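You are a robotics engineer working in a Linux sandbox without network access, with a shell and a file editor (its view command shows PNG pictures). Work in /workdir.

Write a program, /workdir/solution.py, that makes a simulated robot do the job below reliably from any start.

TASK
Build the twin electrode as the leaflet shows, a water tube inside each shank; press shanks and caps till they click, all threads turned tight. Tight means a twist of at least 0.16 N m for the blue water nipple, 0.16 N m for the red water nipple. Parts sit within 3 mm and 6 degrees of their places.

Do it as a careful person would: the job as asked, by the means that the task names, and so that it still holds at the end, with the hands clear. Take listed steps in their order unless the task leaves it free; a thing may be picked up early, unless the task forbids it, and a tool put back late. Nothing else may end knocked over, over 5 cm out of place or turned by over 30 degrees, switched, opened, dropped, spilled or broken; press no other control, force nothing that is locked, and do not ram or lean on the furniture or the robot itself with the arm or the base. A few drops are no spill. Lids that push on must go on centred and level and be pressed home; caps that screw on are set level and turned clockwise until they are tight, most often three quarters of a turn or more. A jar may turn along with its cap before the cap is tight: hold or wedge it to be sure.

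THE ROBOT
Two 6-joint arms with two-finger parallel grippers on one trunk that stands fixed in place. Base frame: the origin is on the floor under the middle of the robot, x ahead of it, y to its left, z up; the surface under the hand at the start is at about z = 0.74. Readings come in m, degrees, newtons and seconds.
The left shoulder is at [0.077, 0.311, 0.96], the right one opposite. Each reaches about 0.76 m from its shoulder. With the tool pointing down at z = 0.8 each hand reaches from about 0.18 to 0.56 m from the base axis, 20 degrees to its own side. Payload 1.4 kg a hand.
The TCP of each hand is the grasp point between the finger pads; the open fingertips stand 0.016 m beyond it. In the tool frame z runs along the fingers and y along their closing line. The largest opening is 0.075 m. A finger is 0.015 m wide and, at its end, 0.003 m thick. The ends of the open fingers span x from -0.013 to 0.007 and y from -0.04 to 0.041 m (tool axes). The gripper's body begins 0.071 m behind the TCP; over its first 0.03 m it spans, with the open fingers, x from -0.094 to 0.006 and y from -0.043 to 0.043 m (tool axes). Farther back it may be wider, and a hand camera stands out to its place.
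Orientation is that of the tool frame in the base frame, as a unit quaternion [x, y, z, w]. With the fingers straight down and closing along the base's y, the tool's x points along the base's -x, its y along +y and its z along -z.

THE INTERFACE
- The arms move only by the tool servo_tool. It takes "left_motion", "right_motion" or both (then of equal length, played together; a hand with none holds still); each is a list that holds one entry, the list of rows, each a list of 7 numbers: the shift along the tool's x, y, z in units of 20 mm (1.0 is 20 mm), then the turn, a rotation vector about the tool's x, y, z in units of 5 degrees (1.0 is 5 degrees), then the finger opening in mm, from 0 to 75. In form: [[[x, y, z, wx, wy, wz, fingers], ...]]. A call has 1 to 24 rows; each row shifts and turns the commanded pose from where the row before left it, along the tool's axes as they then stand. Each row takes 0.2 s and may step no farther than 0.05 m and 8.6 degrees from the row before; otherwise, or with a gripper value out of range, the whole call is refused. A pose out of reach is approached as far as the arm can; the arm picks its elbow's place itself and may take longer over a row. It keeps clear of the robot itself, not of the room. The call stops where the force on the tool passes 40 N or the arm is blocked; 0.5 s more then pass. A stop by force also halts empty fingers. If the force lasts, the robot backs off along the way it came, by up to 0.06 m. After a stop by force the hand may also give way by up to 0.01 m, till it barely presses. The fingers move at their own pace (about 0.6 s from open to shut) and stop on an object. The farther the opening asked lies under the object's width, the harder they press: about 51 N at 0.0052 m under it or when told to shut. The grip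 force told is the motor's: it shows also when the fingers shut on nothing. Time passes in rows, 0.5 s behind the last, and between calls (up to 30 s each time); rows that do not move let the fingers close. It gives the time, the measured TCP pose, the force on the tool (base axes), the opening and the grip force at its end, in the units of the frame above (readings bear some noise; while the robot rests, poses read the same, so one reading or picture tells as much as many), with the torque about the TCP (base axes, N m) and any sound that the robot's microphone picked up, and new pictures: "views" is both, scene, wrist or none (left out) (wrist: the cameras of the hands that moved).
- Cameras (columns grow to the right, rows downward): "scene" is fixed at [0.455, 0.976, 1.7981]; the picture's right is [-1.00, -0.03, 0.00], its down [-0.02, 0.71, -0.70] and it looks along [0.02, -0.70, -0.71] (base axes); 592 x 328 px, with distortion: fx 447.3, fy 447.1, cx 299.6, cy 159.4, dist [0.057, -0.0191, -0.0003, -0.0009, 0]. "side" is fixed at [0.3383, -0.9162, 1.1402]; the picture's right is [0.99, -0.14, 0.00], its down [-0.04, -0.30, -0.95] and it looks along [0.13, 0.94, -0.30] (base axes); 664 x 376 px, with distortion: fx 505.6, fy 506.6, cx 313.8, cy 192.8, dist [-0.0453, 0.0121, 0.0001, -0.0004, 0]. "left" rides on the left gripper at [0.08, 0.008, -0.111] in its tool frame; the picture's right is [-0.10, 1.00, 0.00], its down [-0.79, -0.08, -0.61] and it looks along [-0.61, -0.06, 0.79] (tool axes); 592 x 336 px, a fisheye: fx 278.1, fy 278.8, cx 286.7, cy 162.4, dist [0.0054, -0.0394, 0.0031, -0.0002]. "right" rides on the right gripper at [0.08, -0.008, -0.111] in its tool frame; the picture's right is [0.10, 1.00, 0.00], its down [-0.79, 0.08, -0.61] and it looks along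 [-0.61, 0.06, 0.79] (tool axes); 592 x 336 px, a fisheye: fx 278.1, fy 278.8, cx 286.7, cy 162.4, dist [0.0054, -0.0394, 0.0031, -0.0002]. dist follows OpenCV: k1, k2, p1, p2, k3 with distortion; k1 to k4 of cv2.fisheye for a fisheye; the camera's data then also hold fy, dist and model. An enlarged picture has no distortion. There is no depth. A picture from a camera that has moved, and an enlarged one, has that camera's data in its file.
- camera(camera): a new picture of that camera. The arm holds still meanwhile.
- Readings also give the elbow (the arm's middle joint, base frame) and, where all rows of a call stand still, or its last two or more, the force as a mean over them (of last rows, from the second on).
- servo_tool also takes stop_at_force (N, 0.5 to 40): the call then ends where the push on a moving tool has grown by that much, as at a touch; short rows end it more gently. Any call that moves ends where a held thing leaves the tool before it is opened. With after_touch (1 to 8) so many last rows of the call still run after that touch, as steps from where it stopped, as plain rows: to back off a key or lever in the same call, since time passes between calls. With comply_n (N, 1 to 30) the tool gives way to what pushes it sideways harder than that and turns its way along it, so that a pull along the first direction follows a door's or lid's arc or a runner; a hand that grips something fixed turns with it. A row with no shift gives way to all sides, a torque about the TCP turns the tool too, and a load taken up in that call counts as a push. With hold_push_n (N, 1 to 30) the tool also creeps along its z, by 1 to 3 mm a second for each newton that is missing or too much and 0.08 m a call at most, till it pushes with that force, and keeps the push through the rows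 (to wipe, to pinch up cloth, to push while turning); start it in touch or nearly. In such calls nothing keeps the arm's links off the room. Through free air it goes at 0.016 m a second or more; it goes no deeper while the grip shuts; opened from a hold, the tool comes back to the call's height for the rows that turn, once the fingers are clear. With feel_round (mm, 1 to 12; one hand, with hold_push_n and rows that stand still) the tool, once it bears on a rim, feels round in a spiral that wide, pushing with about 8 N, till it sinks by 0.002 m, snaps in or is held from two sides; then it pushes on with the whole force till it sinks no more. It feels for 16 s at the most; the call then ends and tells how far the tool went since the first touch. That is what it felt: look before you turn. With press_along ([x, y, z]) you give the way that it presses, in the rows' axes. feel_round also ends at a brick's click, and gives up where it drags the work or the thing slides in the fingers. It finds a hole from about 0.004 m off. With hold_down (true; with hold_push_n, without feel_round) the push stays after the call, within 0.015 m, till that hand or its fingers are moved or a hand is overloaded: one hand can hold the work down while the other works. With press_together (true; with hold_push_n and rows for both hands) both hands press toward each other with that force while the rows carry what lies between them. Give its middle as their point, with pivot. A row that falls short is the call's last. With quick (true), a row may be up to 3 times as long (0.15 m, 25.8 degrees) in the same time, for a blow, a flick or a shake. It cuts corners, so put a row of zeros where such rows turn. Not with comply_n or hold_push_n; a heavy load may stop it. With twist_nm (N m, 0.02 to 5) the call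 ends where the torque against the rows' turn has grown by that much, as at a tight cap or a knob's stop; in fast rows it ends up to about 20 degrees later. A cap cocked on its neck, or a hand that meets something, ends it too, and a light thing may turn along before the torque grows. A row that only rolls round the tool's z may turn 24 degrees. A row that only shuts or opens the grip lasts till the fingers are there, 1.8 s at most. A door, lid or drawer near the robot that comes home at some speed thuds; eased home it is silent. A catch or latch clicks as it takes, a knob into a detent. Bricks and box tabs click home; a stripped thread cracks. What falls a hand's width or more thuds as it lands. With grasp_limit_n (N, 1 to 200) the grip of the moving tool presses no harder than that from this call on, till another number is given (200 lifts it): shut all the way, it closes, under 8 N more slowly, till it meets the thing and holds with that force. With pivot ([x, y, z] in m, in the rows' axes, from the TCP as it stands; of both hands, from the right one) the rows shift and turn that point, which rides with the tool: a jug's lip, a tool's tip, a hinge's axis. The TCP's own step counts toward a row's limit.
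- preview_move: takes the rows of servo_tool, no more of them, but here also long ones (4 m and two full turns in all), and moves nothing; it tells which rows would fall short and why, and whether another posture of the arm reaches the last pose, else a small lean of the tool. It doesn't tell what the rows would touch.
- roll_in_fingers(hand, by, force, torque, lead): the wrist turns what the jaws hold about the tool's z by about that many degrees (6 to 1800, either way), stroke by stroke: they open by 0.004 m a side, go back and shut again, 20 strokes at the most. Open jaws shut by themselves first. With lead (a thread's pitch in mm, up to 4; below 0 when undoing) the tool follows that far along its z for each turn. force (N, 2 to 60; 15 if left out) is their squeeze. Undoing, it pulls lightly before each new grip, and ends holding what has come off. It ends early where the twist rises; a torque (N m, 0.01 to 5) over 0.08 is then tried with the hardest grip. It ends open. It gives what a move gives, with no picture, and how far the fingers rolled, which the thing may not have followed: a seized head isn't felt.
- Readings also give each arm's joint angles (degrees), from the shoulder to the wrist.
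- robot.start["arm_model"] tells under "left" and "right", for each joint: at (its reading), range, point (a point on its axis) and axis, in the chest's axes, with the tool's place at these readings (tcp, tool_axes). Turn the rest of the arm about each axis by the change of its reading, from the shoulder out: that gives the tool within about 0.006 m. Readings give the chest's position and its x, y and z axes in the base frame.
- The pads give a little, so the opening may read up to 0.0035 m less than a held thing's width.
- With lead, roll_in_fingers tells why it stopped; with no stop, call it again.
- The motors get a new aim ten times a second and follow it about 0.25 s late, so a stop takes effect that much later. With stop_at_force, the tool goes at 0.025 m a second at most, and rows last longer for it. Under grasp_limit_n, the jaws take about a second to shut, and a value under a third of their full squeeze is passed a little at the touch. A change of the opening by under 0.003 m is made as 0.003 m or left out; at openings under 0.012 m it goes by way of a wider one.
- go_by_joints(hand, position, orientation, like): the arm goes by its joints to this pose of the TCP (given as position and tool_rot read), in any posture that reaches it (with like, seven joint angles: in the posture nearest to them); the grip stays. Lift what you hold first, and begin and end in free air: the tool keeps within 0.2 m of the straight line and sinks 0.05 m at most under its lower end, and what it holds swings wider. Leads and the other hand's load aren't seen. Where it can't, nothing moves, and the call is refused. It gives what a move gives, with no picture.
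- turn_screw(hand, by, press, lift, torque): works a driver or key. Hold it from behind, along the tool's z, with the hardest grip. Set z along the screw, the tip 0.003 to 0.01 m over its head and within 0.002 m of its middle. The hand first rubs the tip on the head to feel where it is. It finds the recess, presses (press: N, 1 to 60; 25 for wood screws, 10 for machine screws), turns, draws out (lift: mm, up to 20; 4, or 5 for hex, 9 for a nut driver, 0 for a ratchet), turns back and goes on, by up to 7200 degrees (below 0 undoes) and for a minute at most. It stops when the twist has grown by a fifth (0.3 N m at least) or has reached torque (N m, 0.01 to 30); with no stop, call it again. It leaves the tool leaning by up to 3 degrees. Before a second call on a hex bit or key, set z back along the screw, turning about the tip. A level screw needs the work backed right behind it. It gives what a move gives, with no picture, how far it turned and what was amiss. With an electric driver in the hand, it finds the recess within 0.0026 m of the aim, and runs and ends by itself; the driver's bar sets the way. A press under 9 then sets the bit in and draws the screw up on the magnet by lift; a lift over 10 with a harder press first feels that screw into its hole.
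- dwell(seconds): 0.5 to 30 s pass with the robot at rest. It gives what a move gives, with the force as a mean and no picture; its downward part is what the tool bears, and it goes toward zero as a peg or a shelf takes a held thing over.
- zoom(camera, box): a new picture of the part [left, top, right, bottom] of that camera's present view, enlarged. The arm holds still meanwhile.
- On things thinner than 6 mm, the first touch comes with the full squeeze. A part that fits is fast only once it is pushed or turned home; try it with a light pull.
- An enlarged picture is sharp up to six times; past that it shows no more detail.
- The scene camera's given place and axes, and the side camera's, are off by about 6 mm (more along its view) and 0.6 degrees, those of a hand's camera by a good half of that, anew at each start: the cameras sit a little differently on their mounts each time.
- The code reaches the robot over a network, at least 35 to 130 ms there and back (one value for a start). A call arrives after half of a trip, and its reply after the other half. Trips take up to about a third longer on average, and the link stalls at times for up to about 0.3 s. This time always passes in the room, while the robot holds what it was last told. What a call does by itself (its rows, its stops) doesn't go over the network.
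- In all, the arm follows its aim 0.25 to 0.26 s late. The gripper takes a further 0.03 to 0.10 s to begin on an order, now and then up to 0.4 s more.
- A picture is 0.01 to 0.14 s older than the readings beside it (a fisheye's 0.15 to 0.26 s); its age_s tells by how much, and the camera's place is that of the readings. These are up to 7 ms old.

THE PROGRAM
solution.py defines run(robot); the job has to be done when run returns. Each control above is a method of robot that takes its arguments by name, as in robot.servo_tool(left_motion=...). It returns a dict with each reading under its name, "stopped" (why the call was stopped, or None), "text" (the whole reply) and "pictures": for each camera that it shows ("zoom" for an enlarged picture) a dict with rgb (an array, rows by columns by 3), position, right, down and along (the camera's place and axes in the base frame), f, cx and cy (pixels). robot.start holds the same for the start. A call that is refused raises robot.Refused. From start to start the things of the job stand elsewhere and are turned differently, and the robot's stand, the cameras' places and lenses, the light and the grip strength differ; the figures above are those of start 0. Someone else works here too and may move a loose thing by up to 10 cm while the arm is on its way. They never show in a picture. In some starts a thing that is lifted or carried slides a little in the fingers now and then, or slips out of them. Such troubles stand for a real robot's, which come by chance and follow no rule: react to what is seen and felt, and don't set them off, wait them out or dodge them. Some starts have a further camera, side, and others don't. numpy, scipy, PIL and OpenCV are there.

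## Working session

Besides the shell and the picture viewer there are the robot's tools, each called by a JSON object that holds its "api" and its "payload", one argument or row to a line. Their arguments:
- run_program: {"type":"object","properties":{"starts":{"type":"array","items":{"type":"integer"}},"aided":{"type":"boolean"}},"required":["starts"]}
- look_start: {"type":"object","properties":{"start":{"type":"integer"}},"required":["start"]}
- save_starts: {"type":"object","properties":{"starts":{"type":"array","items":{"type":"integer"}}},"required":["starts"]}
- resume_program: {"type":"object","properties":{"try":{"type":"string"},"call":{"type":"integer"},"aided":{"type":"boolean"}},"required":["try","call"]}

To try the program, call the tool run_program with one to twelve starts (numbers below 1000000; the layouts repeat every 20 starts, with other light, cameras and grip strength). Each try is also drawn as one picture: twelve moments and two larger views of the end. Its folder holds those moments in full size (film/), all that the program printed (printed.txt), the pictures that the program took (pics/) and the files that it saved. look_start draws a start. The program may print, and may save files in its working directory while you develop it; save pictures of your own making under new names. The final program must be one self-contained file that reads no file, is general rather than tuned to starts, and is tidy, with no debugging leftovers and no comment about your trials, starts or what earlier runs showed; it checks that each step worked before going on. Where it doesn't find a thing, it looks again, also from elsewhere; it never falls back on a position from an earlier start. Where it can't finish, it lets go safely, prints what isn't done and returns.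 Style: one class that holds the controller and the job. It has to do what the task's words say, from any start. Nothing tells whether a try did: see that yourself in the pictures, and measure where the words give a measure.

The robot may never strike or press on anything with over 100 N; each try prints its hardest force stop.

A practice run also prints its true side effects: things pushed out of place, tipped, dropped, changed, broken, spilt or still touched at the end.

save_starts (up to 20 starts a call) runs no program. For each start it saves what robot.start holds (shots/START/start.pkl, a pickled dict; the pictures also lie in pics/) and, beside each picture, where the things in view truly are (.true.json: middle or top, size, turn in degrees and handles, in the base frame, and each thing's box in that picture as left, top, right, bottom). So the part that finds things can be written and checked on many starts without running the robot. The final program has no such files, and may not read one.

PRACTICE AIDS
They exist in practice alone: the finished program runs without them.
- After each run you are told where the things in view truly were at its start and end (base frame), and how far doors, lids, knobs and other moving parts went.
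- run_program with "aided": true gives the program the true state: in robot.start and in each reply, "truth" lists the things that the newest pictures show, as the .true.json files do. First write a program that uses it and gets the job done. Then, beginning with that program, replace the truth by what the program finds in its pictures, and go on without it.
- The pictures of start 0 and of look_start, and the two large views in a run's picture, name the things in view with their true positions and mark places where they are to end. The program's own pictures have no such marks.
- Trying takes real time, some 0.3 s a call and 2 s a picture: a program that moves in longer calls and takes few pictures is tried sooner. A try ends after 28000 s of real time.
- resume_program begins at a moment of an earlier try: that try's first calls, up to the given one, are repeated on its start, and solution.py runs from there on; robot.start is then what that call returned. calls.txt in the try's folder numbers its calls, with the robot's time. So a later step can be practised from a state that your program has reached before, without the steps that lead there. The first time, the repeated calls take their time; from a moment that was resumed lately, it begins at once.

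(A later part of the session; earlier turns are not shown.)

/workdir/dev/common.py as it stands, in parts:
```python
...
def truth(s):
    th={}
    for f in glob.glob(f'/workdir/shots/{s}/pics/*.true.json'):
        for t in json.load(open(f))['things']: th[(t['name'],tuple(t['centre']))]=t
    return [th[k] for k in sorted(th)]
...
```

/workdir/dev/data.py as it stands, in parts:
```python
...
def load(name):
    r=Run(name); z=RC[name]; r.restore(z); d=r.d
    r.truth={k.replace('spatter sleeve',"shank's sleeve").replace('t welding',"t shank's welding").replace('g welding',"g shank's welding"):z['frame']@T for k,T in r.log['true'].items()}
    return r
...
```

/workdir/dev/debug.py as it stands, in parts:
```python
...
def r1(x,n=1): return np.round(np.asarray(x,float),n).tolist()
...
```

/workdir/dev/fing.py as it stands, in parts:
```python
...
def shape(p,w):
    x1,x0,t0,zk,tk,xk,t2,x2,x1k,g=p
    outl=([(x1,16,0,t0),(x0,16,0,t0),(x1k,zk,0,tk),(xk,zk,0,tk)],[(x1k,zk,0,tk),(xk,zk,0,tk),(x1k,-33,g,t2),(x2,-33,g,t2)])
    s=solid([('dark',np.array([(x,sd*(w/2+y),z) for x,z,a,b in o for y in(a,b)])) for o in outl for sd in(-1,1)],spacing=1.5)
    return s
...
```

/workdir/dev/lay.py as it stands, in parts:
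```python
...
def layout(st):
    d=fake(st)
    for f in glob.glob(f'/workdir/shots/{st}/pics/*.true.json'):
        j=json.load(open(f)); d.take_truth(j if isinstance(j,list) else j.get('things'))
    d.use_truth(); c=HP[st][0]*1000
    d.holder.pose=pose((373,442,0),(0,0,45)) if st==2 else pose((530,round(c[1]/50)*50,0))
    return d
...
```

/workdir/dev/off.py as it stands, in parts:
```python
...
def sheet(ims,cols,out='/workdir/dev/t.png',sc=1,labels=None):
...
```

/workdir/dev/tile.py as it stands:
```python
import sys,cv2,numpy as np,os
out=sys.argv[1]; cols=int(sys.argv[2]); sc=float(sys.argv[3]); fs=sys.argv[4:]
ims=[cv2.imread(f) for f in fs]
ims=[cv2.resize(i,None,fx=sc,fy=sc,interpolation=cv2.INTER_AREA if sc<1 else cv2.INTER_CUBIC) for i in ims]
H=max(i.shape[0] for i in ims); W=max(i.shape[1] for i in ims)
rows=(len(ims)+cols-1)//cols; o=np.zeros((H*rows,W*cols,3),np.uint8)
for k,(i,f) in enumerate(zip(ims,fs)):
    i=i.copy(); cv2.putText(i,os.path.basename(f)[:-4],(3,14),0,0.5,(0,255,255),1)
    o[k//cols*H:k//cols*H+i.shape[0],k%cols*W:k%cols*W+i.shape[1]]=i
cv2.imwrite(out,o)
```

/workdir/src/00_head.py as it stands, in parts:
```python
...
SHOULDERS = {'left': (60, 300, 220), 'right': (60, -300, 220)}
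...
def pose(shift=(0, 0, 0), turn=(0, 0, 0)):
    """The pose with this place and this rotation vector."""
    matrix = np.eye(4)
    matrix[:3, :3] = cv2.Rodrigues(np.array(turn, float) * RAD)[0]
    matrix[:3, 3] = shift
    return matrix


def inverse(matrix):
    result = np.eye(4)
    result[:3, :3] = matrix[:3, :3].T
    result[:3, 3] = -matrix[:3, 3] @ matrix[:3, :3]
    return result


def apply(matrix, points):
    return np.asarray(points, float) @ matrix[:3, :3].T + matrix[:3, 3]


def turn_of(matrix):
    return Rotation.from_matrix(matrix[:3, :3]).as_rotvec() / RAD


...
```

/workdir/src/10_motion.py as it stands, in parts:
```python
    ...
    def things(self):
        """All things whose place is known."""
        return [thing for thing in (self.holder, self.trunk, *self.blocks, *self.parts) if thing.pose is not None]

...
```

```bash
cd /workdir; cat src/50_handle.py src/90_run.py; cat dev/debug.py dev/tail_x.py dev/build.py dev/ed.py dev/m.py
```

```text
    # ------------------------------------------------------------------ taking and laying down

    def last_look(self, arm, part):
        """Fits a part once more from just before it. Returns whether it still lies there."""
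        view = self.look(arm.name, apply(part.pose, part.shape.centre), part.shape.radius + 22)
        up = np.abs(part.pose[2, :3])
        loose = [self.loosen(part, 4 - 3.5 * up, (0.5 + 4.5 * up) * (1, 1, 0) + (0, 0, part.spin))]
        self.snap(loose, [view], part, 7, (-6, -3, 0, 3, 6))
        return self.refine(loose, [view], [part])[0, 0] > 0.4

    def take(self, part, hold):
        """Grips a part and lifts it clear."""
        arm, before = hold.arm, part.pose
        arm.opening = hold.opening
        self.travel(arm, hold.tool @ pose((0, 0, -APPROACH)))
        self.grip(arm, hold.opening)
        if not self.last_look(arm, part):
            raise RuntimeError(f'the {part.name} is not where it was seen')
        grip_point = (0, 0, apply(inverse(before), hold.tool[:3, 3])[2])
        self.close_in(arm, pose(apply(part.pose, grip_point) - apply(before, grip_point)) @ hold.tool)
        self.close_on(arm, part, 30)
        self.glide(arm, pose((0, 0, 26 if part.kind == 'tube' else 15)) @ arm.pose, 5)

    def close_in(self, arm, tool):
        """Takes the open fingers the last of the way, along their axis."""
        self.settle(arm, tool @ pose((0, 0, -14)), 1.2, 3)
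        self.glide(arm, tool, 4)

    def close_on(self, arm, part, force):
        """Shuts the fingers on a part and reckons how it then lies in the hand."""
        self.grip(arm, 0, grasp_limit_n=force)
        if arm.width < part.width - 5:
            raise RuntimeError(f'the fingers missed the {part.name}')
        held = inverse(arm.pose) @ part.pose
        square = np.cross(held[:3, 2], unit(held[:3, 2] * (1, 0, 1))) / RAD
        point = apply(held, (0, 0, -held[:3, 3] @ held[:3, 2]))
        part.in_hand = about(point, (0, -point[1], 0), square) @ held
        arm.load = part

    def let_go(self, arm, play=10):
        """Opens the fingers a little and draws them back."""
        part, arm.load = arm.load, None
        self.grip(arm, max(arm.width, part.width if part else 0) + play)
        self.glide(arm, arm.pose @ pose((0, 0, -APPROACH)), 8)

    def lay_down(self, arm, tool):
        """Puts the held part back on the table, with the tool at the pose for that."""
        self.travel(arm, pose((0, 0, 20)) @ tool)
        self.settle(arm, pose((0, 0, 6)) @ tool, 1.5, 2)
        self.glide(arm, pose((0, 0, -2)) @ tool, 2)
        self.let_go(arm, 14)

    # ------------------------------------------------------------------ setting in

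    def plumb(self, part):
        """A part's pose set upright over its hole, at its present height and turn."""
        return pose(self.upright(part, part.pose[2, 3])[:3, 3], (0, 0, bearing(part.pose[:3, 0])))

    def base_of(self, part):
        """The mounted part that a part goes onto, or None if it goes into the holder."""
        kind = {'dust cap': 'nipple', 'shank': 'tube', 'sleeve': 'shank', 'cap': 'shank'}.get(part.kind)
        return next((other for other in self.parts if other.kind == kind and other.hole == part.hole), None)

    def watch(self, arm, watcher):
        """Posts the other hand where it sees an arm's work. Returns the cameras that are to watch."""
        other, cameras = self.other(arm), [arm.name]
        if watcher.tool is not None:
            other.opening = 75.0
            self.travel(other, watcher.tool)
            self.grip(other, 75)
            cameras.append(other.name)
        return cameras + [name for name in self.cameras if name not in HANDS and watcher.cost > 10]

    def measure(self, part, cameras, reach, play=3.0):
        """Fits a part, what it goes onto and the holder to pictures from several sides. Returns how well it fits.

        play is how far the part may be to the side of where it is thought to be.
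        """
        base = self.base_of(part)
        views = [self.look(name, apply(part.pose, (0, 0, part.length / 4)), 62) for name in cameras]
        moving = [part] + ([base] if base and base.kind == 'tube' else [])
        fixed = [self.holder] + [other for other in self.parts if other.state == 'home' and other.kind != 'tube'
                                 and other is not part]
        loose = [self.loosen(view, 2.5, 0.7) for view in views]
        self.refine(loose, views, fixed, (16, 10, 6))
        loose += [self.loosen(part, (play, play, 3), (1.7 * play, 1.7 * play, part.spin))]
        loose += [self.loosen(tube, 0.5, (1, 1, 0.01)) for tube in moving[1:]]
        self.snap(loose[len(views):], views, part, reach, (-5, 0, 5))
        return self.refine(loose, views, moving + fixed, (14, 10, 6, 4, 3, 2))[:, 0]

    def off_centre(self, part, gate):
        """How far a part's axis misses, at a height, the middle of what it has to pass there."""
        base = self.base_of(part)
        middle = apply(base.pose, (0, 0, base.length)) if gate > HOLDER_TOP else self.upright(part, gate)[:3, 3]
        foot, axis = part.pose[:3, 3], part.pose[:3, 2]
        return (foot + axis * (gate - foot[2]) / axis[2] - middle) * (1, 1, 0)

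    def set_in(self, arm, part):
        """Lowers the held part into its place, watched by both hands' cameras."""
        setting = self.setting(arm, part, part.in_hand, True)
        if setting.cost == math.inf:
            raise RuntimeError(f'the {part.name} can not be set in as it is held')

        def tool_for(height, gate):
            offset = part.pose[:3, 3] - self.off_centre(part, gate) - part.pose[:3, 2] * (part.pose[2, 3] - gate)
            return pose((*offset[:2], height), turn_of(self.holder.pose) + (0, 0, setting.turn)) @ inverse(part.in_hand)

        def measure(reach):
            if self.measure(part, cameras, reach).max() < 0.45:
                raise RuntimeError(f'the {part.name} is not made out in the hand')
            part.in_hand = inverse(arm.pose) @ part.pose

        def enters(gate):
            for _ in range(4):
                self.settle(arm, tool_for(gate - 4.5, gate), tries=1, blocked=True)
                if part.pose[2, 3] < gate - 2.2:
                    break
            measure(3)
            return part.pose[2, 3] < gate - 2

        hover = self.upright(part, self.hover(part)) @ pose(turn=(0, 0, setting.turn)) @ inverse(part.in_hand)
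        self.travel(arm, hover)
        self.settle(arm, hover, 2, 3)
        cameras = self.watch(arm, setting.watcher)
        measure(8)
        for gate in part.gates:
            for _ in range(5):
                for _ in range(3):
                    self.settle(arm, tool_for(gate + 3.5, gate), 0.7, 4)
                    expected = part.pose[:3, 3]
                    measure(2)
                    if np.linalg.norm(part.pose[:3, 3] - expected) < 0.7:
                        break
                if enters(gate):
                    break
            else:
                raise RuntimeError(f'the {part.name} does not go in')
        self.settle(arm, tool_for(part.rest - 2, part.gates[-1]), tries=2, blocked=True)
        measure(3)
        return cameras

    def regrip(self, part):
        """Takes a part that stands in its place with the fingers as upright as the reach allows."""
        holds = [hold for arm in self.arms.values() for hold in self.square_holds(arm, part, part.pose)]
        for hold in holds:
            hold.cost += ((hold.tilt - 10) / 12) ** 2
        hold = self.best_hold(part, part.pose, holds)
        hold.arm.opening = hold.opening
        self.travel(hold.arm, hold.tool @ pose((0, 0, -APPROACH)))
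        self.close_in(hold.arm, hold.tool)
        self.settle(hold.arm, hold.tool, 1, 2)
        self.close_on(hold.arm, part, 200)
        return hold.arm

    def press(self, arm, part, force):
        """Sets the held part upright, pushes it straight down with a force and eases off. Returns whether it clicked."""
        tool = self.plumb(part) @ inverse(part.in_hand)
        self.settle(arm, tool, 0.8, 2, blocked=True)
        self.send(arm, [self.aim_for(arm, tool, push) for push in np.linspace(0, force, 16)])
        self.note('pressed', r1(arm.force), r1(arm.pose[:3, 3] - tool[:3, 3]), r1(turn_of(inverse(tool) @ arm.pose)))
        clicked = any(sound in self.reply['text'] for sound in ('click', 'snap'))
        self.relax(arm)
        return clicked

    def stroke_for(self, part):
        """The arm and the longest run of tool poses with which a nipple can be turned clockwise."""
        best, headings = Record(merit=0), np.arange(180, -180, -7.5)
        for arm, tilt in itertools.product(self.arms.values(), (10, 18, 26, 34, 42)):
            turns = euler('ZY', headings + self.outward(arm, part.pose[:3, 3]), [180 - tilt])
            tools = pose(self.upright(part, part.seat + part.hold)[:3, 3]) @ turns @ pose((PAD, 0, -part.depth))
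            room = self.obstacles(arm, [part])
            free = [slack > 6 and self.clearance(room, pose((0, 0, 4)) @ tool, part.width + 10) > 4
                    for slack, tool in zip(self.slack(arm, tools), tools)]
            for usable, run in itertools.groupby(range(len(free)), free.__getitem__):
                run = list(run)[:22]
                if usable and len(run) * (70 - tilt) > best.merit:
                    best = Record(merit=len(run) * (70 - tilt), arm=arm, tools=tools[run])
        return best.arm, best.tools

    def standing_height(self, part, camera):
        """How far a part that stands in its place is still above its seat, from one picture."""
        part.pose = self.plumb(part)
        fits = self.measure(part, [camera], 7, 0.3)[0] > 0.4
        return part.pose[2, 3] - part.seat if fits else math.inf

    def stroke(self, arm, part, tools, force):
        """Turns a nipple through some tool poses and comes back open. Returns the twist at the end, in N m."""
        self.settle(arm, tools[0], 1.5, 2)
        self.grip(arm, 0, grasp_limit_n=force)
        if arm.width < part.width - 4:
            raise RuntimeError(f'the fingers missed the {part.name}')
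        way = [self.aim_for(arm, tool, 3) for tool in tools]
        back = [self.aim_for(arm, tool) for tool in tools[::-1]]
        self.send(arm, way + back[:1])
        twist = arm.moment[2]
        self.note('stroke', arm.width, r1(arm.moment, 2), r1(arm.force))
        self.relax(arm)
        self.grip(arm, part.width + 10)
        reached = np.argmax([np.trace(inverse(aim) @ arm.aim) for aim in back])
        self.move(arm, self.between(arm.aim, back[reached], 10) + back[reached + 1:])
        return twist

    def screw(self, part):
        """Turns a nipple down with a light grip, then on with a hard one until it twice withstands a firm twist."""
        arm, tools = self.stroke_for(part)
        arm.opening = part.width + 10
        self.travel(arm, tools[0] @ pose((0, 0, -APPROACH)))
        self.close_in(arm, tools[0])
        for _ in range(400 // len(tools)):
            twist = self.stroke(arm, part, tools, 20)
            if self.standing_height(part, arm.name) < (1.5 if twist > 0.14 else 0.3):
                break
        else:
            raise RuntimeError(f'the {part.name} does not go down')
        twists = [0]
        while min(twists[-2:]) < 0.27:
            if len(twists) > 15:
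                raise RuntimeError(f'the {part.name} does not get tight')
            twists.append(self.stroke(arm, part, tools[:7], 200))
        self.let_go(arm)


def run(robot):
    TwinElectrode(robot).build()
import pickle, time, traceback, os
np.set_printoptions(precision=1, suppress=True, linewidth=200)
def r1(x,n=1): return np.round(np.asarray(x,float),n).tolist()
def extra(rep): return [l for l in rep['text'].split('\n') if not l.startswith(('left_','right_','chest','time','left joints','right joints'))]
class Spy:
    def __init__(s,robot,dbg): s._r=robot; s._d=dbg; s.start=robot.start; s.Refused=robot.Refused; s.n=0
    def __getattr__(s,name):
        f=getattr(s._r,name)
        def call(**k):
            r=f(**k); s.n+=1; d=s._d
            if r.get('truth'): d.take_truth(r['truth'])
            d.calls.append((s.n,name,k,{a:b for a,b in r.items() if a not in('pictures','truth')}))
            if name!='zoom' and extra(r): d.note('  <',' | '.join(extra(r))[:200])
            return r
        return call
class Debug(TwinElectrode):
    def __init__(s,robot,saved=None):
        s.calls=[]; s.metas=[]; s.true={}; s.notes=[]; s.t0=time.time(); s.c0=time.process_time(); s.marks={}
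        if saved:
            s.robot=Spy(robot,s); z=pickle.load(open(f'/workdir/runs/{saved[0]}/mark_{saved[1]}.pkl','rb')); s.robot.n=z.pop('n'); s.__dict__.update(z); s.hand_shapes={}
            s.holder.shape=s.holder_shape(); return
        super().__init__(Spy(robot,s))
        s.take_truth(robot.start.get('truth',[]))
    def mark(s,label):
        for c in s.cameras.values(): c.lens={**c.lens,'rgb':np.zeros((*c.lens['rgb'].shape[:2],0))}
        z={k:v for k,v in s.__dict__.items() if k not in('robot','calls','metas','notes','t0','c0','marks','hand_shapes')}; z['n']=s.robot.n
        s.reply={k:v for k,v in s.reply.items() if k!='pictures'}; z['reply']=s.reply
        pickle.dump(z,open(f'mark_{s.robot.n}.pkl','wb')); s.note('MARK',label)
    def take_truth(s,things):
        if isinstance(things,dict): things=things.get('things',[])
        for t in things:
            c=np.array(t['centre'])*1000-TABLE; L=t['size'][2]*1000
            T=pose(c,(0,0,t['yaw']))@pose(turn=(0,t.get('tilt',0),0))@pose((0,0,-L/2)); name=t['name']
            if name in('spatter sleeve','welding cap'):
                name="shank's "+name.replace('spatter ',''); ks=[k for k in s.true if k.endswith(name)]; d=[np.linalg.norm(s.true[k].c-c) for k in ks]
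                if len(ks)<2 and (not ks or d[0]>20): name=('long ','short ')[len(ks)]+name
                else:
                    held=[a.load.name for a in s.arms.values() if a.load and a.load.name in ks] if hasattr(s,'arms') else []
                    name=ks[int(np.argmin(d))] if min(d)<20 or not held else held[0]
            s.true[name]=Record(pose=T,c=c,raw=t,n=s.robot.n if hasattr(s,'robot') else 0)
    def say(s,*a): print('[%d t%.0f]'%(s.robot.n,s.reply['time']),*a,flush=True); s.note(*a)
    def note(s,*a): s.notes.append('[%d t%.0f] '%(s.robot.n,s.reply['time'])+' '.join(str(x) for x in a))
    def view_of(s,name,picture):
        v=super().view_of(name,picture); v.n=s.robot.n
        v.meta=dict(n=v.n,camera=name,f=v.f,centre=v.centre,pose=v.pose,angles=v.angles,given=s.given_pose(picture),tag=getattr(s,'tag',''),
            hands=[(s.arms[h].width,k.pose) for h,k in zip(HANDS,v.hands)],balls=v.balls,holder=s.holder.pose,
            parts={p.name:(p.state,p.pose) for p in s.parts},blocks=[b.pose for b in s.blocks],true={k:(t.pose,t.n) for k,t in s.true.items()})
        s.metas.append(v.meta); return v
    def refine(s,loose,views,things,*a,**k):
        r=super().refine(loose,views,things,*a,**k)
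        for v in views:
            if hasattr(v,'meta'): v.meta['fit']=(v.pose,{t.name:t.pose for t in things if hasattr(t,'name')})
        return r
    def frame(s):
        """truth -> robot frame, from the holder"""
        return getattr(s,'truth_frame',np.eye(4))
    def use_truth(s):
        ks=[k for k in s.true if k.endswith('block')]
        for b,k in zip(s.blocks,ks): b.pose=s.frame()@pose(s.true[k].c*(1,1,0),(0,0,s.true[k].raw['yaw']))
        for p in s.parts:
            if p.name in s.true and p.state=='loose': p.pose=s.frame()@s.true[p.name].pose
    def where(s,p,T=None):
        """a part's place over its hole"""
        T=inverse(s.upright(p,0))@(p.pose if T is None else T); return '%s lean %s'%(r1(T[:3,3]),r1(T[:2,2]/RAD))
    def truly(s,p):
        t=s.true[p.name]; c=apply(inverse(s.upright(p,0))@s.frame(),t.c)-(0,0,p.length/2); return 'true %s tilt %s'%(r1(c,0),t.raw.get('tilt',0))
    def state(s):
        return dict(holder=s.holder.pose,offsets={h:a.offsets for h,a in s.arms.items()},errors={n:c.error for n,c in s.cameras.items()},mounts={n:c.mount for n,c in s.cameras.items()},
                    sightings=s.sightings,parts={p.name:(p.state,p.pose) for p in s.parts},blocks=[b.pose for b in s.blocks])
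    def dump(s):
        pickle.dump(dict(calls=s.calls,metas=s.metas,state=s.state(),true={k:t.pose for k,t in s.true.items()}),open('log.pkl','wb')); open('notes.txt','w').write('\n'.join(s.notes)+'\n')
        print('real %.0f s, cpu %.0f s, sim %.0f s, calls %d, pics %d'%(time.time()-s.t0,time.process_time()-s.c0,s.reply['time'],s.robot.n,len(s.metas)))
SAVED=None
def run(robot):
    d=Test(robot,SAVED)
    try: d.main()
    except Exception: print(traceback.format_exc()[-700:]); d.note(traceback.format_exc())
    d.dump()
class Verbose(Debug):
    def measure(s,p,cams,*k):
        w=s.where(p); sh=super().measure(p,cams,*k); b=s.base_of(p); a=s.arms.get(cams[0])
        s.note(p.kind,'was',w[:w.index('lean')],'is',s.where(p),'base '+s.where(b) if b and b.kind=='tube' else '',r1(sh*100,0),s.truly(p) if p.name in s.true and s.true[p.name].n>=s.robot.n-1 else '','F',r1(a.force,0) if a else ''); return sh
    def travel(s,a,T):
        super().travel(a,T); e=inverse(a.aim)@a.reading
        if np.linalg.norm(e[:3,3])>7 or np.linalg.norm(turn_of(e))>1.5: s.note('AIM OFF',a.name,r1(e[:3,3]),r1(turn_of(e)))
    def refresh(s):
        for p,q in zip(s.parts,s.part_list()):
            for k,v in q.__dict__.items():
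                if k not in ('pose','state','quality','name','hole'): setattr(p,k,v)
            if p.state=='done': p.state='home'; p.pose=s.upright(p,p.seat)
    def close_on(s,a,p,f):
        super().close_on(a,p,f); s.note('closed',p.name,'width',a.width,'in hand',r1(p.in_hand[:3,3]),r1(p.in_hand[:3,2],2))
    def last_look(s,a,p):
        r=super().last_look(a,p); s.note('last look',r,r1(p.moved)); return r
SAVED=('019_start0',278)
class Test(Verbose):
    def one(s,p):
        h=s.plan(p); a=h.arm; s.note('PLAN',p.name,a.name,h.tilt,h.opening,r1(h.total),h.stage is not None)
        if h.stage is not None:
            s.take(p,h); s.lay_down(a,h.stage); s.rest(a); s.look('scene',p.pose[:3,3],200); s.note('staged',r1(p.pose[:3,3]),r1(p.pose[:3,2],2)); s.use_truth(); s.note('truly',r1(p.pose[:3,3]),r1(p.pose[:3,2],2)); return s.one(p)
        s.take(p,h); cams=s.set_in(a,p); s.mark('in'); s.let_go(a); s.measure(p,cams,3); s.mark('released')
        if p.kind=='nipple': s.screw(p)
        if p.kind in ('shank','cap','dust cap'):
            a=s.regrip(p)
            for f in (12,20,28):
                c=s.press(a,p,f); s.standing_height(p,a.name)
                if c: break
            s.let_go(a); s.standing_height(p,a.name)
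        p.state='home'; p.pose=s.plumb(p); s.mark('home')
    def main(s):
        s.refresh()
        for i in (6,8,10): s.one(s.parts[i])
"""python3 dev/build.py [tail]  -> solution.py (with a dev tail) or the final text"""
import sys,glob
def text(tail=None):
    s=''.join(open(f).read() for f in sorted(glob.glob('/workdir/src/*.py')))
    if tail: s+='\n\n'+open('/workdir/dev/debug.py').read()+'\n\n'+open(f'/workdir/dev/tail_{tail}.py').read()
    return s
if __name__=='__main__':
    s=text(sys.argv[1] if len(sys.argv)>1 else None); compile(s,'solution.py','exec'); open('/workdir/solution.py','w').write(s); print(len(s.splitlines()),'lines')
import re
def sub(f,a,b):
    f='/workdir/'+f; s=open(f).read(); assert s.count(a)==1,(f,a[:60],s.count(a)); open(f,'w').write(s.replace(a,b))
def method(f,name,new):
    """replace a whole method (with its decorator)"""
    f='/workdir/'+f; s=open(f).read(); m=re.search(r'(    @staticmethod\n)?    def %s\(.*?(?=\n    (def |@|# ---)|\Z)'%name,s,re.S); assert m,name
    open(f,'w').write(s[:m.start()]+(new.strip('\n')+'\n' if new.strip() else '')+s[m.end()+(0 if new.strip() else 1):]+('\n' if m.end()==len(s) else ''))
from off import *
def marked(run,n):
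    d=fake(int(run.split('start')[1])); z=pickle.load(open(f'/workdir/runs/{run}/mark_{n}.pkl','rb')); z.pop('n'); d.__dict__.update(z); d.__class__=Verbose; d.refresh(); return d
```

```bash
cd /workdir; cat dev/off.py dev/pv.py dev/det.py dev/data.py dev/lay.py dev/tail_data.py; ls runs shots | head -80; df -h . | tail -1
```

```text
"""offline access to a run: rebuilds the controller and its views"""
import sys,pickle,glob,types,time,numpy as np,cv2,os
sys.path.insert(0,'/workdir/dev'); import build
S=types.ModuleType('S'); exec(compile(build.text()+'\n'+open('/workdir/dev/debug.py').read(),'S','exec'),S.__dict__)
globals().update({k:v for k,v in S.__dict__.items() if not k.startswith('__')})
def fake(st):
    r=types.SimpleNamespace(start=pickle.load(open(f'/workdir/shots/{st%20}/start.pkl','rb')),Refused=Exception); return S.Debug(r)
class Run:
    def __init__(s,name):
        s.dir=f'/workdir/runs/{name}/'; s.log=pickle.load(open(s.dir+'log.pkl','rb')); s.metas=s.log['metas']; s.st=int(name.split('start')[1]); s.d=fake(s.st); s.restore(s.log['state'])
        s.files=sorted(glob.glob(s.dir+'pics/*_zoom.png'),key=lambda f:int(os.path.basename(f).split('_')[0]))[-len(s.metas):]
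    def restore(s,z):
        d=s.d; d.holder.pose=z['holder']
        for h,a in d.arms.items(): a.offsets=z['offsets'][h]
        for n,c in d.cameras.items():
            if n in z['errors']: c.error=z['errors'][n]; c.mount=z['mounts'][n]
    def view(s,i,recal=False):
        m=s.metas[i]; d=s.d; rgb=cv2.imread(s.files[i])[:,:,::-1].copy()
        lab=cv2.cvtColor(rgb.astype(np.float32)/255,cv2.COLOR_RGB2Lab)*np.float32([.8,1,1])
        v=Record(camera=m['camera'],rgb=rgb,lab=cv2.GaussianBlur(lab,(0,0),.8),f=m['f'],centre=m['centre'],angles=m['angles'],pose=m['pose'],balls=m['balls'],hands=[Record(shape=d.hand_shape(w),pose=p) for w,p in m['hands']],n=m['n'],meta=m)
        if recal:
            a=d.arms.get(v.camera); tool=d.tool_at(a,v.angles+a.offsets) if a else None; v.pose=d.camera_pose(v.camera,tool)
            if a: v.hands[HANDS.index(v.camera)].pose=tool
        return v
def dots(im,px,col,r=.8):
    for u in px:
        if np.abs(u).max()<1e4: cv2.circle(im,(int(u[0]*16),int(u[1]*16)),int(r*16),col,-1,cv2.LINE_AA,4)
def overlay(d,v,things,cols=((0,255,255),(255,0,255),(255,255,0)),im=None):
    im=v.rgb[:,:,::-1].copy() if im is None else im
    for k,t in enumerate(things): dots(im,d.edges(v,t)[1],cols[min(k,len(cols)-1)])
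    return im
def sheet(ims,cols,out='/workdir/dev/t.png',sc=1,labels=None):
    ims=[cv2.resize(i,None,fx=sc,fy=sc,interpolation=cv2.INTER_AREA) if sc!=1 else i for i in ims]
    H=max(i.shape[0] for i in ims); W=max(i.shape[1] for i in ims); o=np.zeros((H*((len(ims)+cols-1)//cols),W*cols,3),np.uint8)
    for k,i in enumerate(ims):
        i=np.ascontiguousarray(i)
        if labels: cv2.putText(i,str(labels[k]),(3,14),0,.45,(0,255,255),1)
        o[k//cols*H:k//cols*H+i.shape[0],k%cols*W:k%cols*W+i.shape[1]]=i
    cv2.imwrite(out,o)
"""python3 dev/pv.py RUN calls... : pictures with the fitted outlines (cyan: guess, magenta: fit)"""
from off import *
def pic(r,i,size=None):
    d=r.d; v=r.view(i); m=v.meta; im=v.rgb[:,:,::-1].copy(); d.holder.pose=m['holder']
    for p in d.parts: p.state,p.pose=m['parts'][p.name]
    for b,T in zip(d.blocks,m['blocks']): b.pose=T
    if 'fit' in m:
        by={t.name:t for t in [d.holder]+d.parts}; ts=[by[k] for k in m['fit'][1] if k in by]
        for t in ts[-2:]:
            if t.pose is not None and t is not d.holder and not os.environ.get('NOGUESS'): dots(im,d.edges(v,t)[1],(255,255,0),.6)
        v.pose=m['fit'][0]
        for t in ts: t.pose=m['fit'][1][t.name]
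        for t in ts: dots(im,d.edges(v,t)[1],(255,0,255),1.1)
    return cv2.resize(im,None,fx=size/im.shape[1],fy=size/im.shape[1],interpolation=cv2.INTER_AREA) if size else im
if __name__=='__main__':
    r=Run(sys.argv[1]); ns=[m['n'] for m in r.metas]; I=[]
    for a in sys.argv[2:]:
        if a.startswith('-'): I+=range(len(ns)+int(a),len(ns))
        elif ':' in a: lo,hi=map(int,a.split(':')); I+=[i for i,n in enumerate(ns) if lo<=n<=hi]
        else: I.append(ns.index(int(a)))
    cols=min(len(I),4 if len(I)!=6 else 3) if len(I)<13 else 6; size=int(os.environ.get('SIZE',min(500,1440//cols)))
    sheet([pic(r,i,size) for i in I],cols,labels=['%d %s'%(ns[i],r.metas[i]['camera']) for i in I])
from data import *
def axis_err(a,b): return np.degrees(np.arccos(np.clip(a[:3,2]@b[:3,2],-1,1)))
def check(name):
    r=load(name); d=r.d; bad=[]; stat=[]; seen=set(); t0=time.time(); n=0
    model=lambda k:'block' if k.endswith('block') else [p for p in d.parts if p.name==k][0].model
    T={k:t for k,t in r.truth.items() if k!='leaflet'}
    for i,m in enumerate(r.metas):
        if m['tag']=='holder': continue
        v=r.view(i,True); found,small=d.detect(v); n+=1; msg=[]; hit=set()
        for f in found:
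            c=apply(f.pose,f.part.shape.centre); ks=[(np.linalg.norm(apply(t,f.part.shape.centre)-c),k) for k,t in T.items() if model(k)==f.part.model]; e,k=min(ks) if ks else (999,None)
            a=axis_err(f.pose,T[k]) if k else 0
            if e>15 or a>30: msg.append('%s %s e%.0f a%.0f q%.2f'%('FALSE' if e>15 else 'turn',f.part.model,e,a,f.quality))
            else: stat.append((m['tag'][:3],f.part.kind,e,a,f.quality))
            if e<15: hit.add(k)
            if e<15 and not m['tag'].startswith('close'): seen.add(k)
        if m['tag'].startswith('close'):
            k=m['tag'][6:].replace('spatter sleeve',"shank's sleeve").replace('t welding',"t shank's welding").replace('g welding',"g shank's welding")
            if k not in hit: msg.append('MISS '+k)
        if msg:
            im=v.rgb[:,:,::-1].copy()
            for f in found: dots(im,d.edges(v,Record(shape=f.part.shape,pose=f.pose))[1],(255,0,255))
            bad.append((im,'%s %d %s'%(name[9:],i,'; '.join(msg))))
    print(name,'%.1fs/view'%((time.time()-t0)/n),'unseen:',[k for k in T if k not in seen],flush=True)
    return bad,stat
if __name__=='__main__':
    import multiprocessing as mp; cv2.setNumThreads(1)
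    out=mp.Pool(2).map(check,RUNS[int(sys.argv[1]):int(sys.argv[2])]); bad=sum((o[0] for o in out),[]); stat=sum((o[1] for o in out),[])
    pickle.dump(bad,open('bad.pkl','wb')); print(len(bad),'bad views;',len(stat),'good'); print(' | '.join(b[1] for b in bad)[:2500])
    for k in sorted({s[1] for s in stat}): print(k,np.percentile([s[2:] for s in stat if s[1]==k and s[0]=='clo'],[50,90],axis=0).tolist() and np.percentile([s[2:] for s in stat if s[1]==k and s[0]=='clo'],[10,50,90],axis=0).T.round(1).tolist())
    if bad: sheet([cv2.resize(b[0],None,fx=.65,fy=.65,interpolation=cv2.INTER_AREA) for b in bad[:20]],5,labels=[b[1] for b in bad])
from off import *
RC=pickle.load(open('/workdir/dev/recal.pkl','rb')); RUNS=list(RC)
BLOCK=solid([('black',box((-25,25),(-75,75),(0,21),4))],spacing=3); BLOCK.sharp=BLOCK.piece>=0
def load(name):
    r=Run(name); z=RC[name]; r.restore(z); d=r.d
    r.truth={k.replace('spatter sleeve',"shank's sleeve").replace('t welding',"t shank's welding").replace('g welding',"g shank's welding"):z['frame']@T for k,T in r.log['true'].items()}
    return r
def with_truth(r):
    d=r.d
    for p in d.parts: p.pose=r.truth.get(p.name)
    d.blocks=[Record(name=k,shape=BLOCK,pose=T) for k,T in r.truth.items() if k.endswith('block')]
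from off import *
import json
HP=pickle.load(open('/workdir/dev/holders.pkl','rb'))
def layout(st):
    d=fake(st)
    for f in glob.glob(f'/workdir/shots/{st}/pics/*.true.json'):
        j=json.load(open(f)); d.take_truth(j if isinstance(j,list) else j.get('things'))
    d.use_truth(); c=HP[st][0]*1000
    d.holder.pose=pose((373,442,0),(0,0,45)) if st==2 else pose((530,round(c[1]/50)*50,0))
    return d
def show(d,p,h):
    if h.total>99: return 'NONE(r%.0f)'%min(np.linalg.norm((apply(p.pose,p.shape.centre)-s)[:2]) for s in SHOULDERS.values())
    if h.stage is None: return '%s%d:%.0f'%(h.arm.name[0],h.tilt,h.total)
    return 'S%s%.0f:%.0f'%(h.arm.name[0],np.degrees(np.arcsin(min(1,abs(h.tool[:3,1]@p.pose[:3,2])))),h.total)
def plan(st):
    d=layout(st); out=[]; t0=time.time()
    for p in d.parts:
        h=d.plan(p); txt=show(d,p,h)
        if h.total>99:
            e=layout(st); q=[x for x in e.parts if x.name==p.name][0]; txt+='<'+show(e,q,e.plan(q))+'>'
        out.append(txt); p.pose=d.upright(p,p.seat); p.state='home'
    return '%2d %s  %.0fs'%(st,' '.join(out),time.time()-t0)
if __name__=='__main__':
    import multiprocessing as mp
    for l in mp.Pool(2).imap(plan,[int(a) for a in sys.argv[1:]] or range(20)): print(l,flush=True)
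class Test(Debug):
    def main(s):
        try: print('reads files:',len(open('/workdir/NOTES.md').read()))
        except Exception as e: print('no file',e)
        for a in s.arms.values(): s.rest(a)
        s.tag='holder'; s.find_holder(); s.sight_holder('scene',10)
        s.tag='scene'
        for x,y in itertools.product((-140,130),(-390,-130,130,390)): s.look('scene',apply(s.holder.pose,(x,y,0)),150)
        s.use_truth()
        for a in s.arms.values():
            s.tag='cal'; s.calibrate_arm(a)
        s.say('shares',r1([g.share for g in s.sightings],2),'holder',r1(s.holder.pose[:2,3]),r1(turn_of(s.holder.pose)[2]))
        s.use_truth(); rng=np.random.default_rng(1)
        for a in s.arms.values():
            s.note(a.name,r1(a.offsets),r1(s.cameras[a.name].error,2))
            ps=[p for p in s.parts if p.pose is not None and np.linalg.norm(p.pose[:3,3]-SHOULDERS[a.name])<=np.linalg.norm(p.pose[:3,3]-SHOULDERS[s.other(a).name])]
            ps.sort(key=lambda p:s.outward(a,p.pose[:3,3]))
            for p in ps:
                c=apply(p.pose,p.shape.centre); s.tag='close '+p.name
                for dip,dist in itertools.product((30,45,60,70) if p.kind!='tube' else (50,60,70),(250,300,360)):
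                    tool=s.viewpoint(a,c,s.outward(a,c)+rng.uniform(-20,20),dip,dist)
                    if s.slack(a,tool)>2 and tool[2,3]>100 and s.clearance(s.obstacles(a),tool,75,arm=a)>25:
                        s.travel(a,tool); s.grip(a,75); s.look(a.name,c,90); break
            s.rest(a)
runs:
002_start0
003_start0
004_start0
005_start0
005_start1
005_start12
005_start9
006_start0
007_start0
007_start2
008_start21
008_start24
008_start25
008_start26
008_start29
008_start30
008_start33
008_start34
008_start35
008_start38
009_start0
009_start21
010_start0
010_start21
010_start47
011_start0
012_start0
013_start0
014_start0
015_start0
016_start0
017_start0
018_start0
019_start0
020_start0
021_start0

shots:
0
1
10
11
12
13
14
15
16
17
18
19
2
3
4
5
6
7
8
9
/dev/vda        252G  2.2G   80G   3% /
```

View /workdir/start0/pics/000_scene.png

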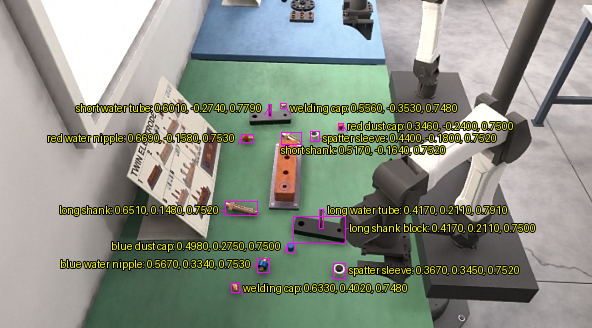

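```bash
cd /workdir; cat > dev/top.py <<'E'
from lay import *
ims=[]
for st in range(20):
    d=layout(st); im=np.full((330,440,3),255,np.uint8); P=lambda p:np.int32(np.c_[220-p[...,1]*.33,330-(p[...,0]+0)*.38])
    for t in d.things():
        for c,corners in t.shape.pieces:
            col=dict(orange=(0,128,255),steel=(160,160,160),dark=(90,90,90),black=(0,0,0),red=(0,0,255),blue=(255,0,0),brass=(0,200,200),copper=(80,120,200),bronze=(0,90,150),white=(200,0,200))[c]
            if c=='steel': continue
            cv2.fillConvexPoly(im,cv2.convexHull(P(apply(t.pose,corners))),col)
    l=d.true.get('leaflet')
    if l: 
        cv2.circle(im,tuple(P(l.c[None])[0]),4,(0,160,0),-1); print(st,'leaflet',r1(l.c,0),l.raw['size'],l.raw['yaw'],l.raw.get('tilt'),'holder',r1(d.holder.pose[:2,3],0),list(d.cameras), [p.name for p in d.parts if p.pose is None])
    for s in SHOULDERS.values(): cv2.circle(im,tuple(P(np.array([s]))[0]),int(650*.35),(200,200,200),1)
    ims.append(im)
sheet(ims,5,labels=range(20),sc=.7)
E
cd dev; OMP_NUM_THREADS=1 python3 top.py
```

```text
(no output)
```

View /workdir/dev/t.png

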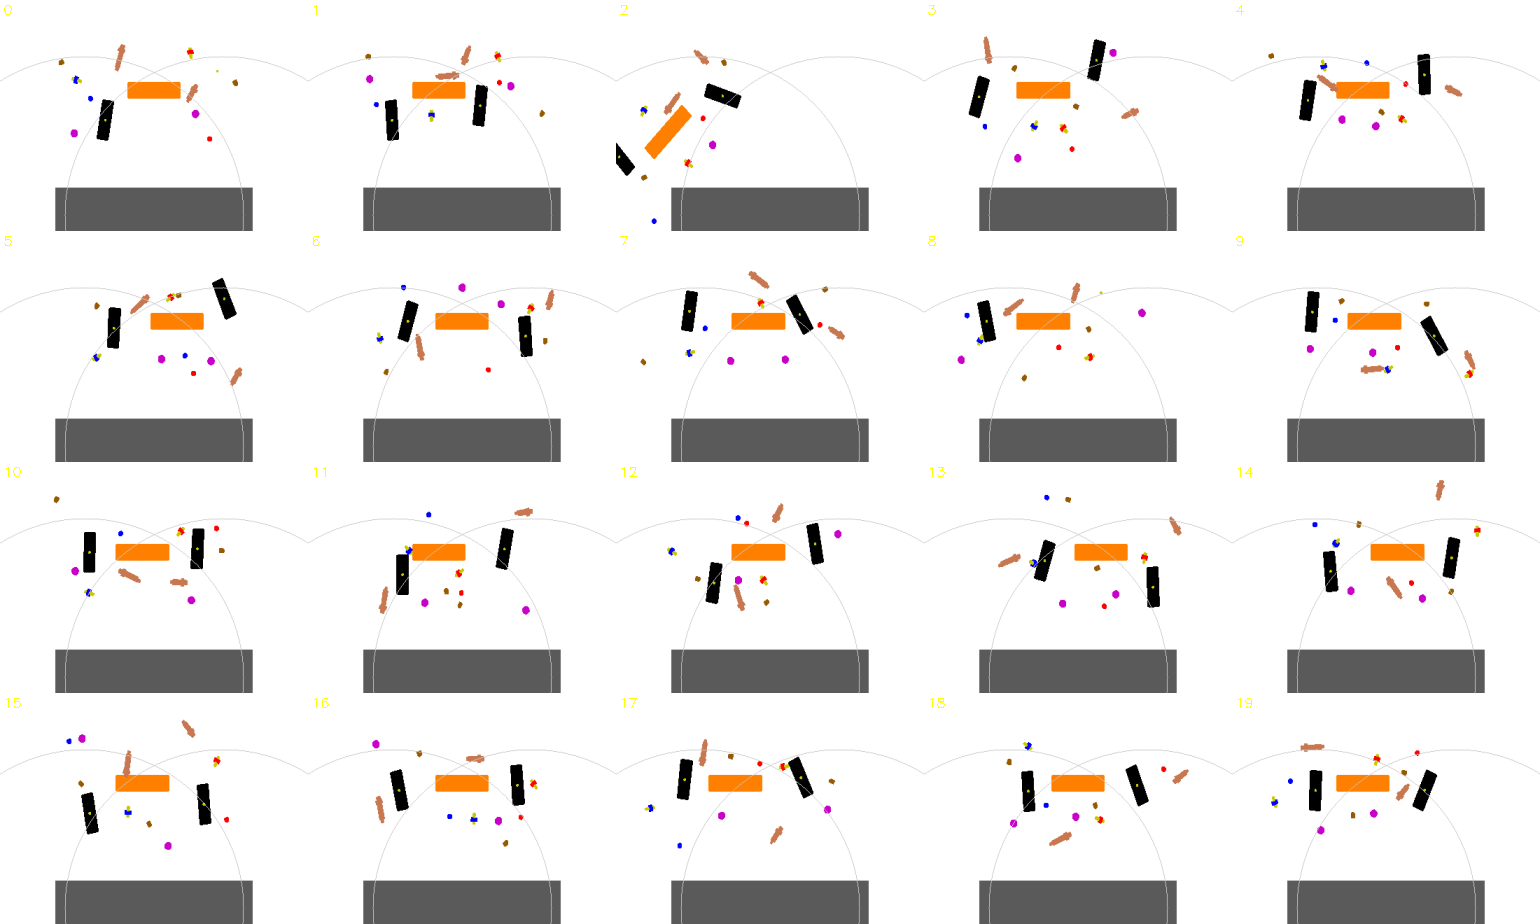

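```bash
cd /workdir/dev; cat recal.py; python3 - <<'E'
import json,glob,collections
c=collections.defaultdict(list)
for st in range(20):
    seen={}
    for f in glob.glob(f'/workdir/shots/{st}/pics/*.true.json'):
        j=json.load(open(f)); j=j if isinstance(j,list) else j.get('things')
        for t in j: seen[(t['name'],tuple(t['centre']))]=t
    for t in seen.values(): c[t['name']].append(t.get('tilt',0))
for k,v in c.items(): print(k,collections.Counter(v).most_common())
E
python3 -c "
import cv2,glob
for f in sorted(glob.glob('/workdir/runs/008_start33/pics/*_zoom.png'))[::9]: print(f,cv2.imread(f).shape)"
```

```text
"""recalibrate the data runs with fingers, find truth->robot transform, cache"""
from off import *
from scipy.optimize import least_squares
RUNS=['007_start0','007_start2']+['008_start%d'%k for k in(21,24,25,26,29,30,33,34,35,38)]
OB=pickle.load(open('gauge2.pkl','rb')); out={}
for name in RUNS:
    r=Run(name); d=r.d; d.sightings=r.log['state']['sightings']
    for i,m in enumerate(r.metas):
        if m['tag']=='cal': d.sight_fingers(r.view(i,True))
    d.calibrate(); z=d.state()
    O=[o for o in OB[name] if o[6]>.72]; G=[]
    for c,a,f,cen,P,px,q,n in O:
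        v=Record(pose=d.camera_pose(c,d.tool_at(d.arms[c],a+d.arms[c].offsets)),f=f,centre=cen); G.append((P,d.on_level(v,px,P[2])))
    G=np.array(G); s=least_squares(lambda x:(apply(pose((x[0],x[1],0),(0,0,x[2])),G[:,0])-G[:,1])[:,:2].ravel(),np.zeros(3),loss='soft_l1'); x=s.x
    z['frame']=pose((x[0],x[1],0),(0,0,x[2])); out[name]=z
    print(name,[len(d.cameras[h].tcps) for h in HANDS],[np.ptp(d.cameras[h].tcps,axis=0).round(1) for h in HANDS if d.cameras[h].tcps],'frame',x,'res',np.median(np.abs(s.fun)).round(1),'holder true',apply(inverse(z['frame']),d.holder.pose[:3,3]),(turn_of(d.holder.pose)[2]-x[2]).round(1))
pickle.dump(out,open('recal.pkl','wb'))
ims=[]
for name in RUNS[2:]:
    r=Run(name); I=[i for i,m in enumerate(r.metas) if m['tag']=='scene']; ims+=[r.view(I[k]).rgb[:,:,::-1] for k in ((2,5) if len(ims)%4 else (1,6))]
sheet(ims,4,sc=.8)
long water tube [(0, 20)]
spatter sleeve [(0, 40)]
short water tube [(0, 20)]
long shank [(92, 17), (93, 2), (98, 1)]
welding cap [(90, 40)]
blue water nipple [(90, 18), (53, 1), (117, 1)]
blue dust cap [(0, 20)]
short shank [(94, 20)]
red water nipple [(90, 20)]
red dust cap [(0, 20)]
long shank block [(0, 20)]
short shank block [(0, 18)]
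/workdir/runs/008_start33/pics/003_zoom.png (328, 592, 3)
/workdir/runs/008_start33/pics/012_zoom.png (328, 592, 3)
/workdir/runs/008_start33/pics/043_zoom.png (592, 592, 3)
/workdir/runs/008_start33/pics/077_zoom.png (592, 592, 3)
```

```bash
cd /workdir/dev; python3 tile.py t2.png 3 0.85 ../shots/13/pics/000_scene.png ../shots/14/pics/000_scene.png ../shots/15/pics/000_scene.png ../shots/2/pics/000_scene.png ../shots/10/pics/000_scene.png ../shots/1/pics/000_scene.png; ls
```

```text
bad.pkl
base_exp.py
build.py
cal1.py
cal2.py
cal3.py
cal3f.py
cal_0.pkl
cal_1.pkl
cal_12.pkl
cal_9.pkl
calls.py
col.pkl
col.py
common.py
data.py
debug.py
det.py
e.py
ed.py
fing.pkl
fing.py
fric.py
fric2.py
gauge.py
gauge2.pkl
gauge2.py
hand.py
hgeo.py
hgeo2.py
hgeo3.py
holder0.py
holders.pkl
kin0.py
lay.py
lay2.py
m.py
off.py
pgeo.py
pv.py
recal.pkl
recal.py
sag.py
sag2.py
sgeo.py
sheet.py
sheet_scene0.png
sheet_scene1.png
sheet_side0.png
sheet_side1.png
t.png
t1.py
t2.png
t3.py
tail_data.py
tail_fine.py
tail_x.py
tile.py
top.py
vis1.py
```

View /workdir/dev/t2.png

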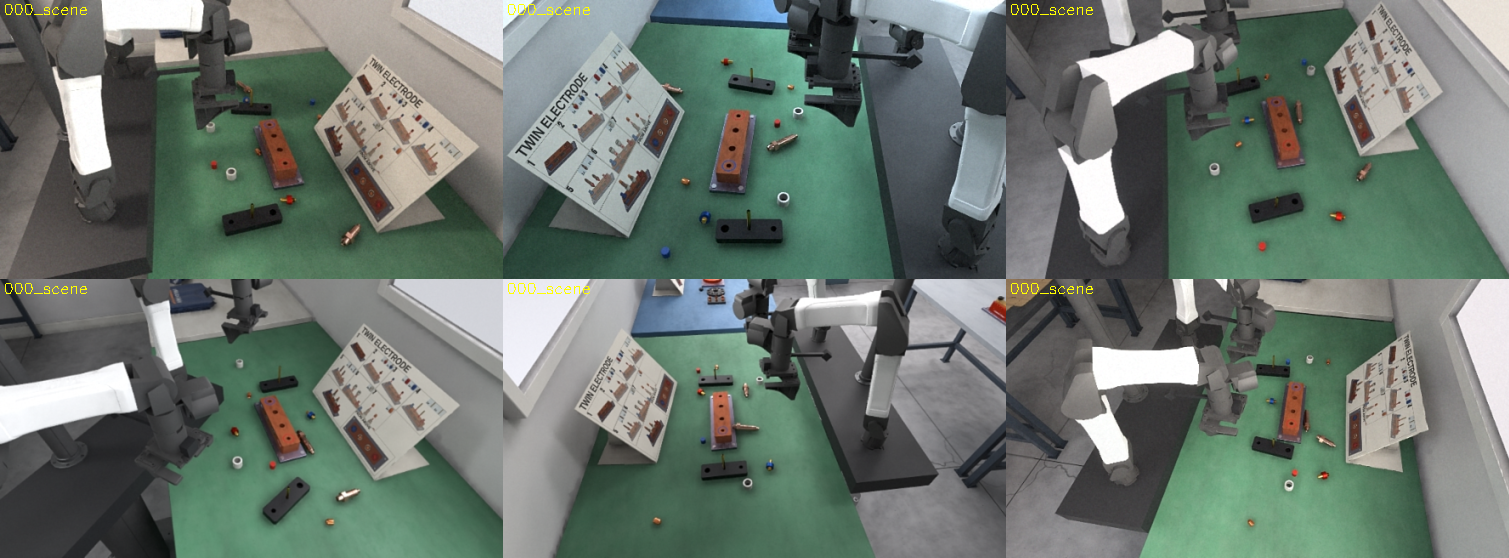

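```bash
cd /workdir/dev; cat > t4.py <<'E'
from data import *
for name in RUNS:
    r=load(name); d=r.d
    t=r.truth.get('leaflet')
    print(name, r1(d.holder.pose[:2,3],0), r1(turn_of(d.holder.pose)[2],0), None if t is None else (r1((inverse(d.holder.pose)@t)[:3,3],0), r1((inverse(d.holder.pose)@t)[:3,:3],2)))
E
OMP_NUM_THREADS=1 python3 t4.py; grep -ril leaflet /workdir/runs/008_start33 /workdir/shots/13 /workdir/start0 | head; ls /workdir/runs/008_start33 /workdir/shots/13 /workdir/shots/13/pics
```

```text
007_start0 [520.0, -2.0] -0.0 ([315.0, 49.0, 0.0], [[0.06, 1.0, 0.0], [-1.0, 0.06, -0.0], [-0.0, -0.0, 1.0]])
007_start2 [387.0, 437.0] 45.0 ([293.0, -68.0, 0.0], [[-0.01, 1.0, 0.0], [-1.0, -0.01, -0.0], [-0.0, -0.0, 1.0]])
008_start21 [528.0, 114.0] 1.0 ([303.0, 20.0, 1.0], [[-0.02, 1.0, -0.0], [-1.0, -0.02, -0.0], [-0.0, 0.0, 1.0]])
008_start24 [526.0, 92.0] -1.0 ([271.0, -37.0, 0.0], [[-0.13, 0.99, 0.0], [-0.99, -0.13, 0.0], [0.0, -0.0, 1.0]])
008_start25 [521.0, -101.0] 0.0 ([285.0, 92.0, 0.0], [[-0.02, 1.0, 0.0], [-1.0, -0.02, -0.0], [-0.0, -0.0, 1.0]])
008_start26 [518.0, -18.0] -2.0 ([294.0, -18.0, 1.0], [[0.12, 0.99, -0.0], [-0.99, 0.12, 0.0], [0.0, 0.0, 1.0]])
008_start29 [531.0, 37.0] -1.0 ([300.0, 9.0, 1.0], [[-0.14, 0.99, -0.0], [-0.99, -0.14, -0.0], [-0.0, 0.0, 1.0]])
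008_start30 [527.0, 49.0] -0.0 ([299.0, -53.0, 0.0], [[-0.1, 0.99, 0.0], [-0.99, -0.1, -0.0], [-0.0, -0.0, 1.0]])
008_start33 [520.0, -101.0] 0.0 ([258.0, -117.0, 0.0], [[0.01, 1.0, -0.0], [-1.0, 0.01, -0.0], [-0.0, 0.0, 1.0]])
008_start34 [527.0, 26.0] 3.0 ([280.0, 59.0, 0.0], [[-0.07, 1.0, -0.0], [-1.0, -0.07, 0.0], [0.0, 0.0, 1.0]])
008_start35 [536.0, 48.0] -1.0 ([316.0, 72.0, 0.0], [[-0.01, 1.0, 0.0], [-1.0, -0.01, 0.0], [0.0, -0.0, 1.0]])
008_start38 [520.0, 9.0] 1.0 ([216.0, -121.0, 1.0], [[0.04, 1.0, 0.0], [-1.0, 0.04, 0.0], [0.0, -0.0, 1.0]])
/workdir/runs/008_start33/solution.py
/workdir/runs/008_start33/log.pkl
/workdir/runs/008_start33:
calls.txt
film
film.png
log.pkl
notes.txt
pics
printed.txt
solution.py

/workdir/shots/13:
pics
start.pkl

/workdir/shots/13/pics:
000_left.json
000_left.png
000_left.true.json
000_right.json
000_right.png
000_right.true.json
000_scene.json
000_scene.png
000_scene.true.json
000_side.json
000_side.png
000_side.true.json
```

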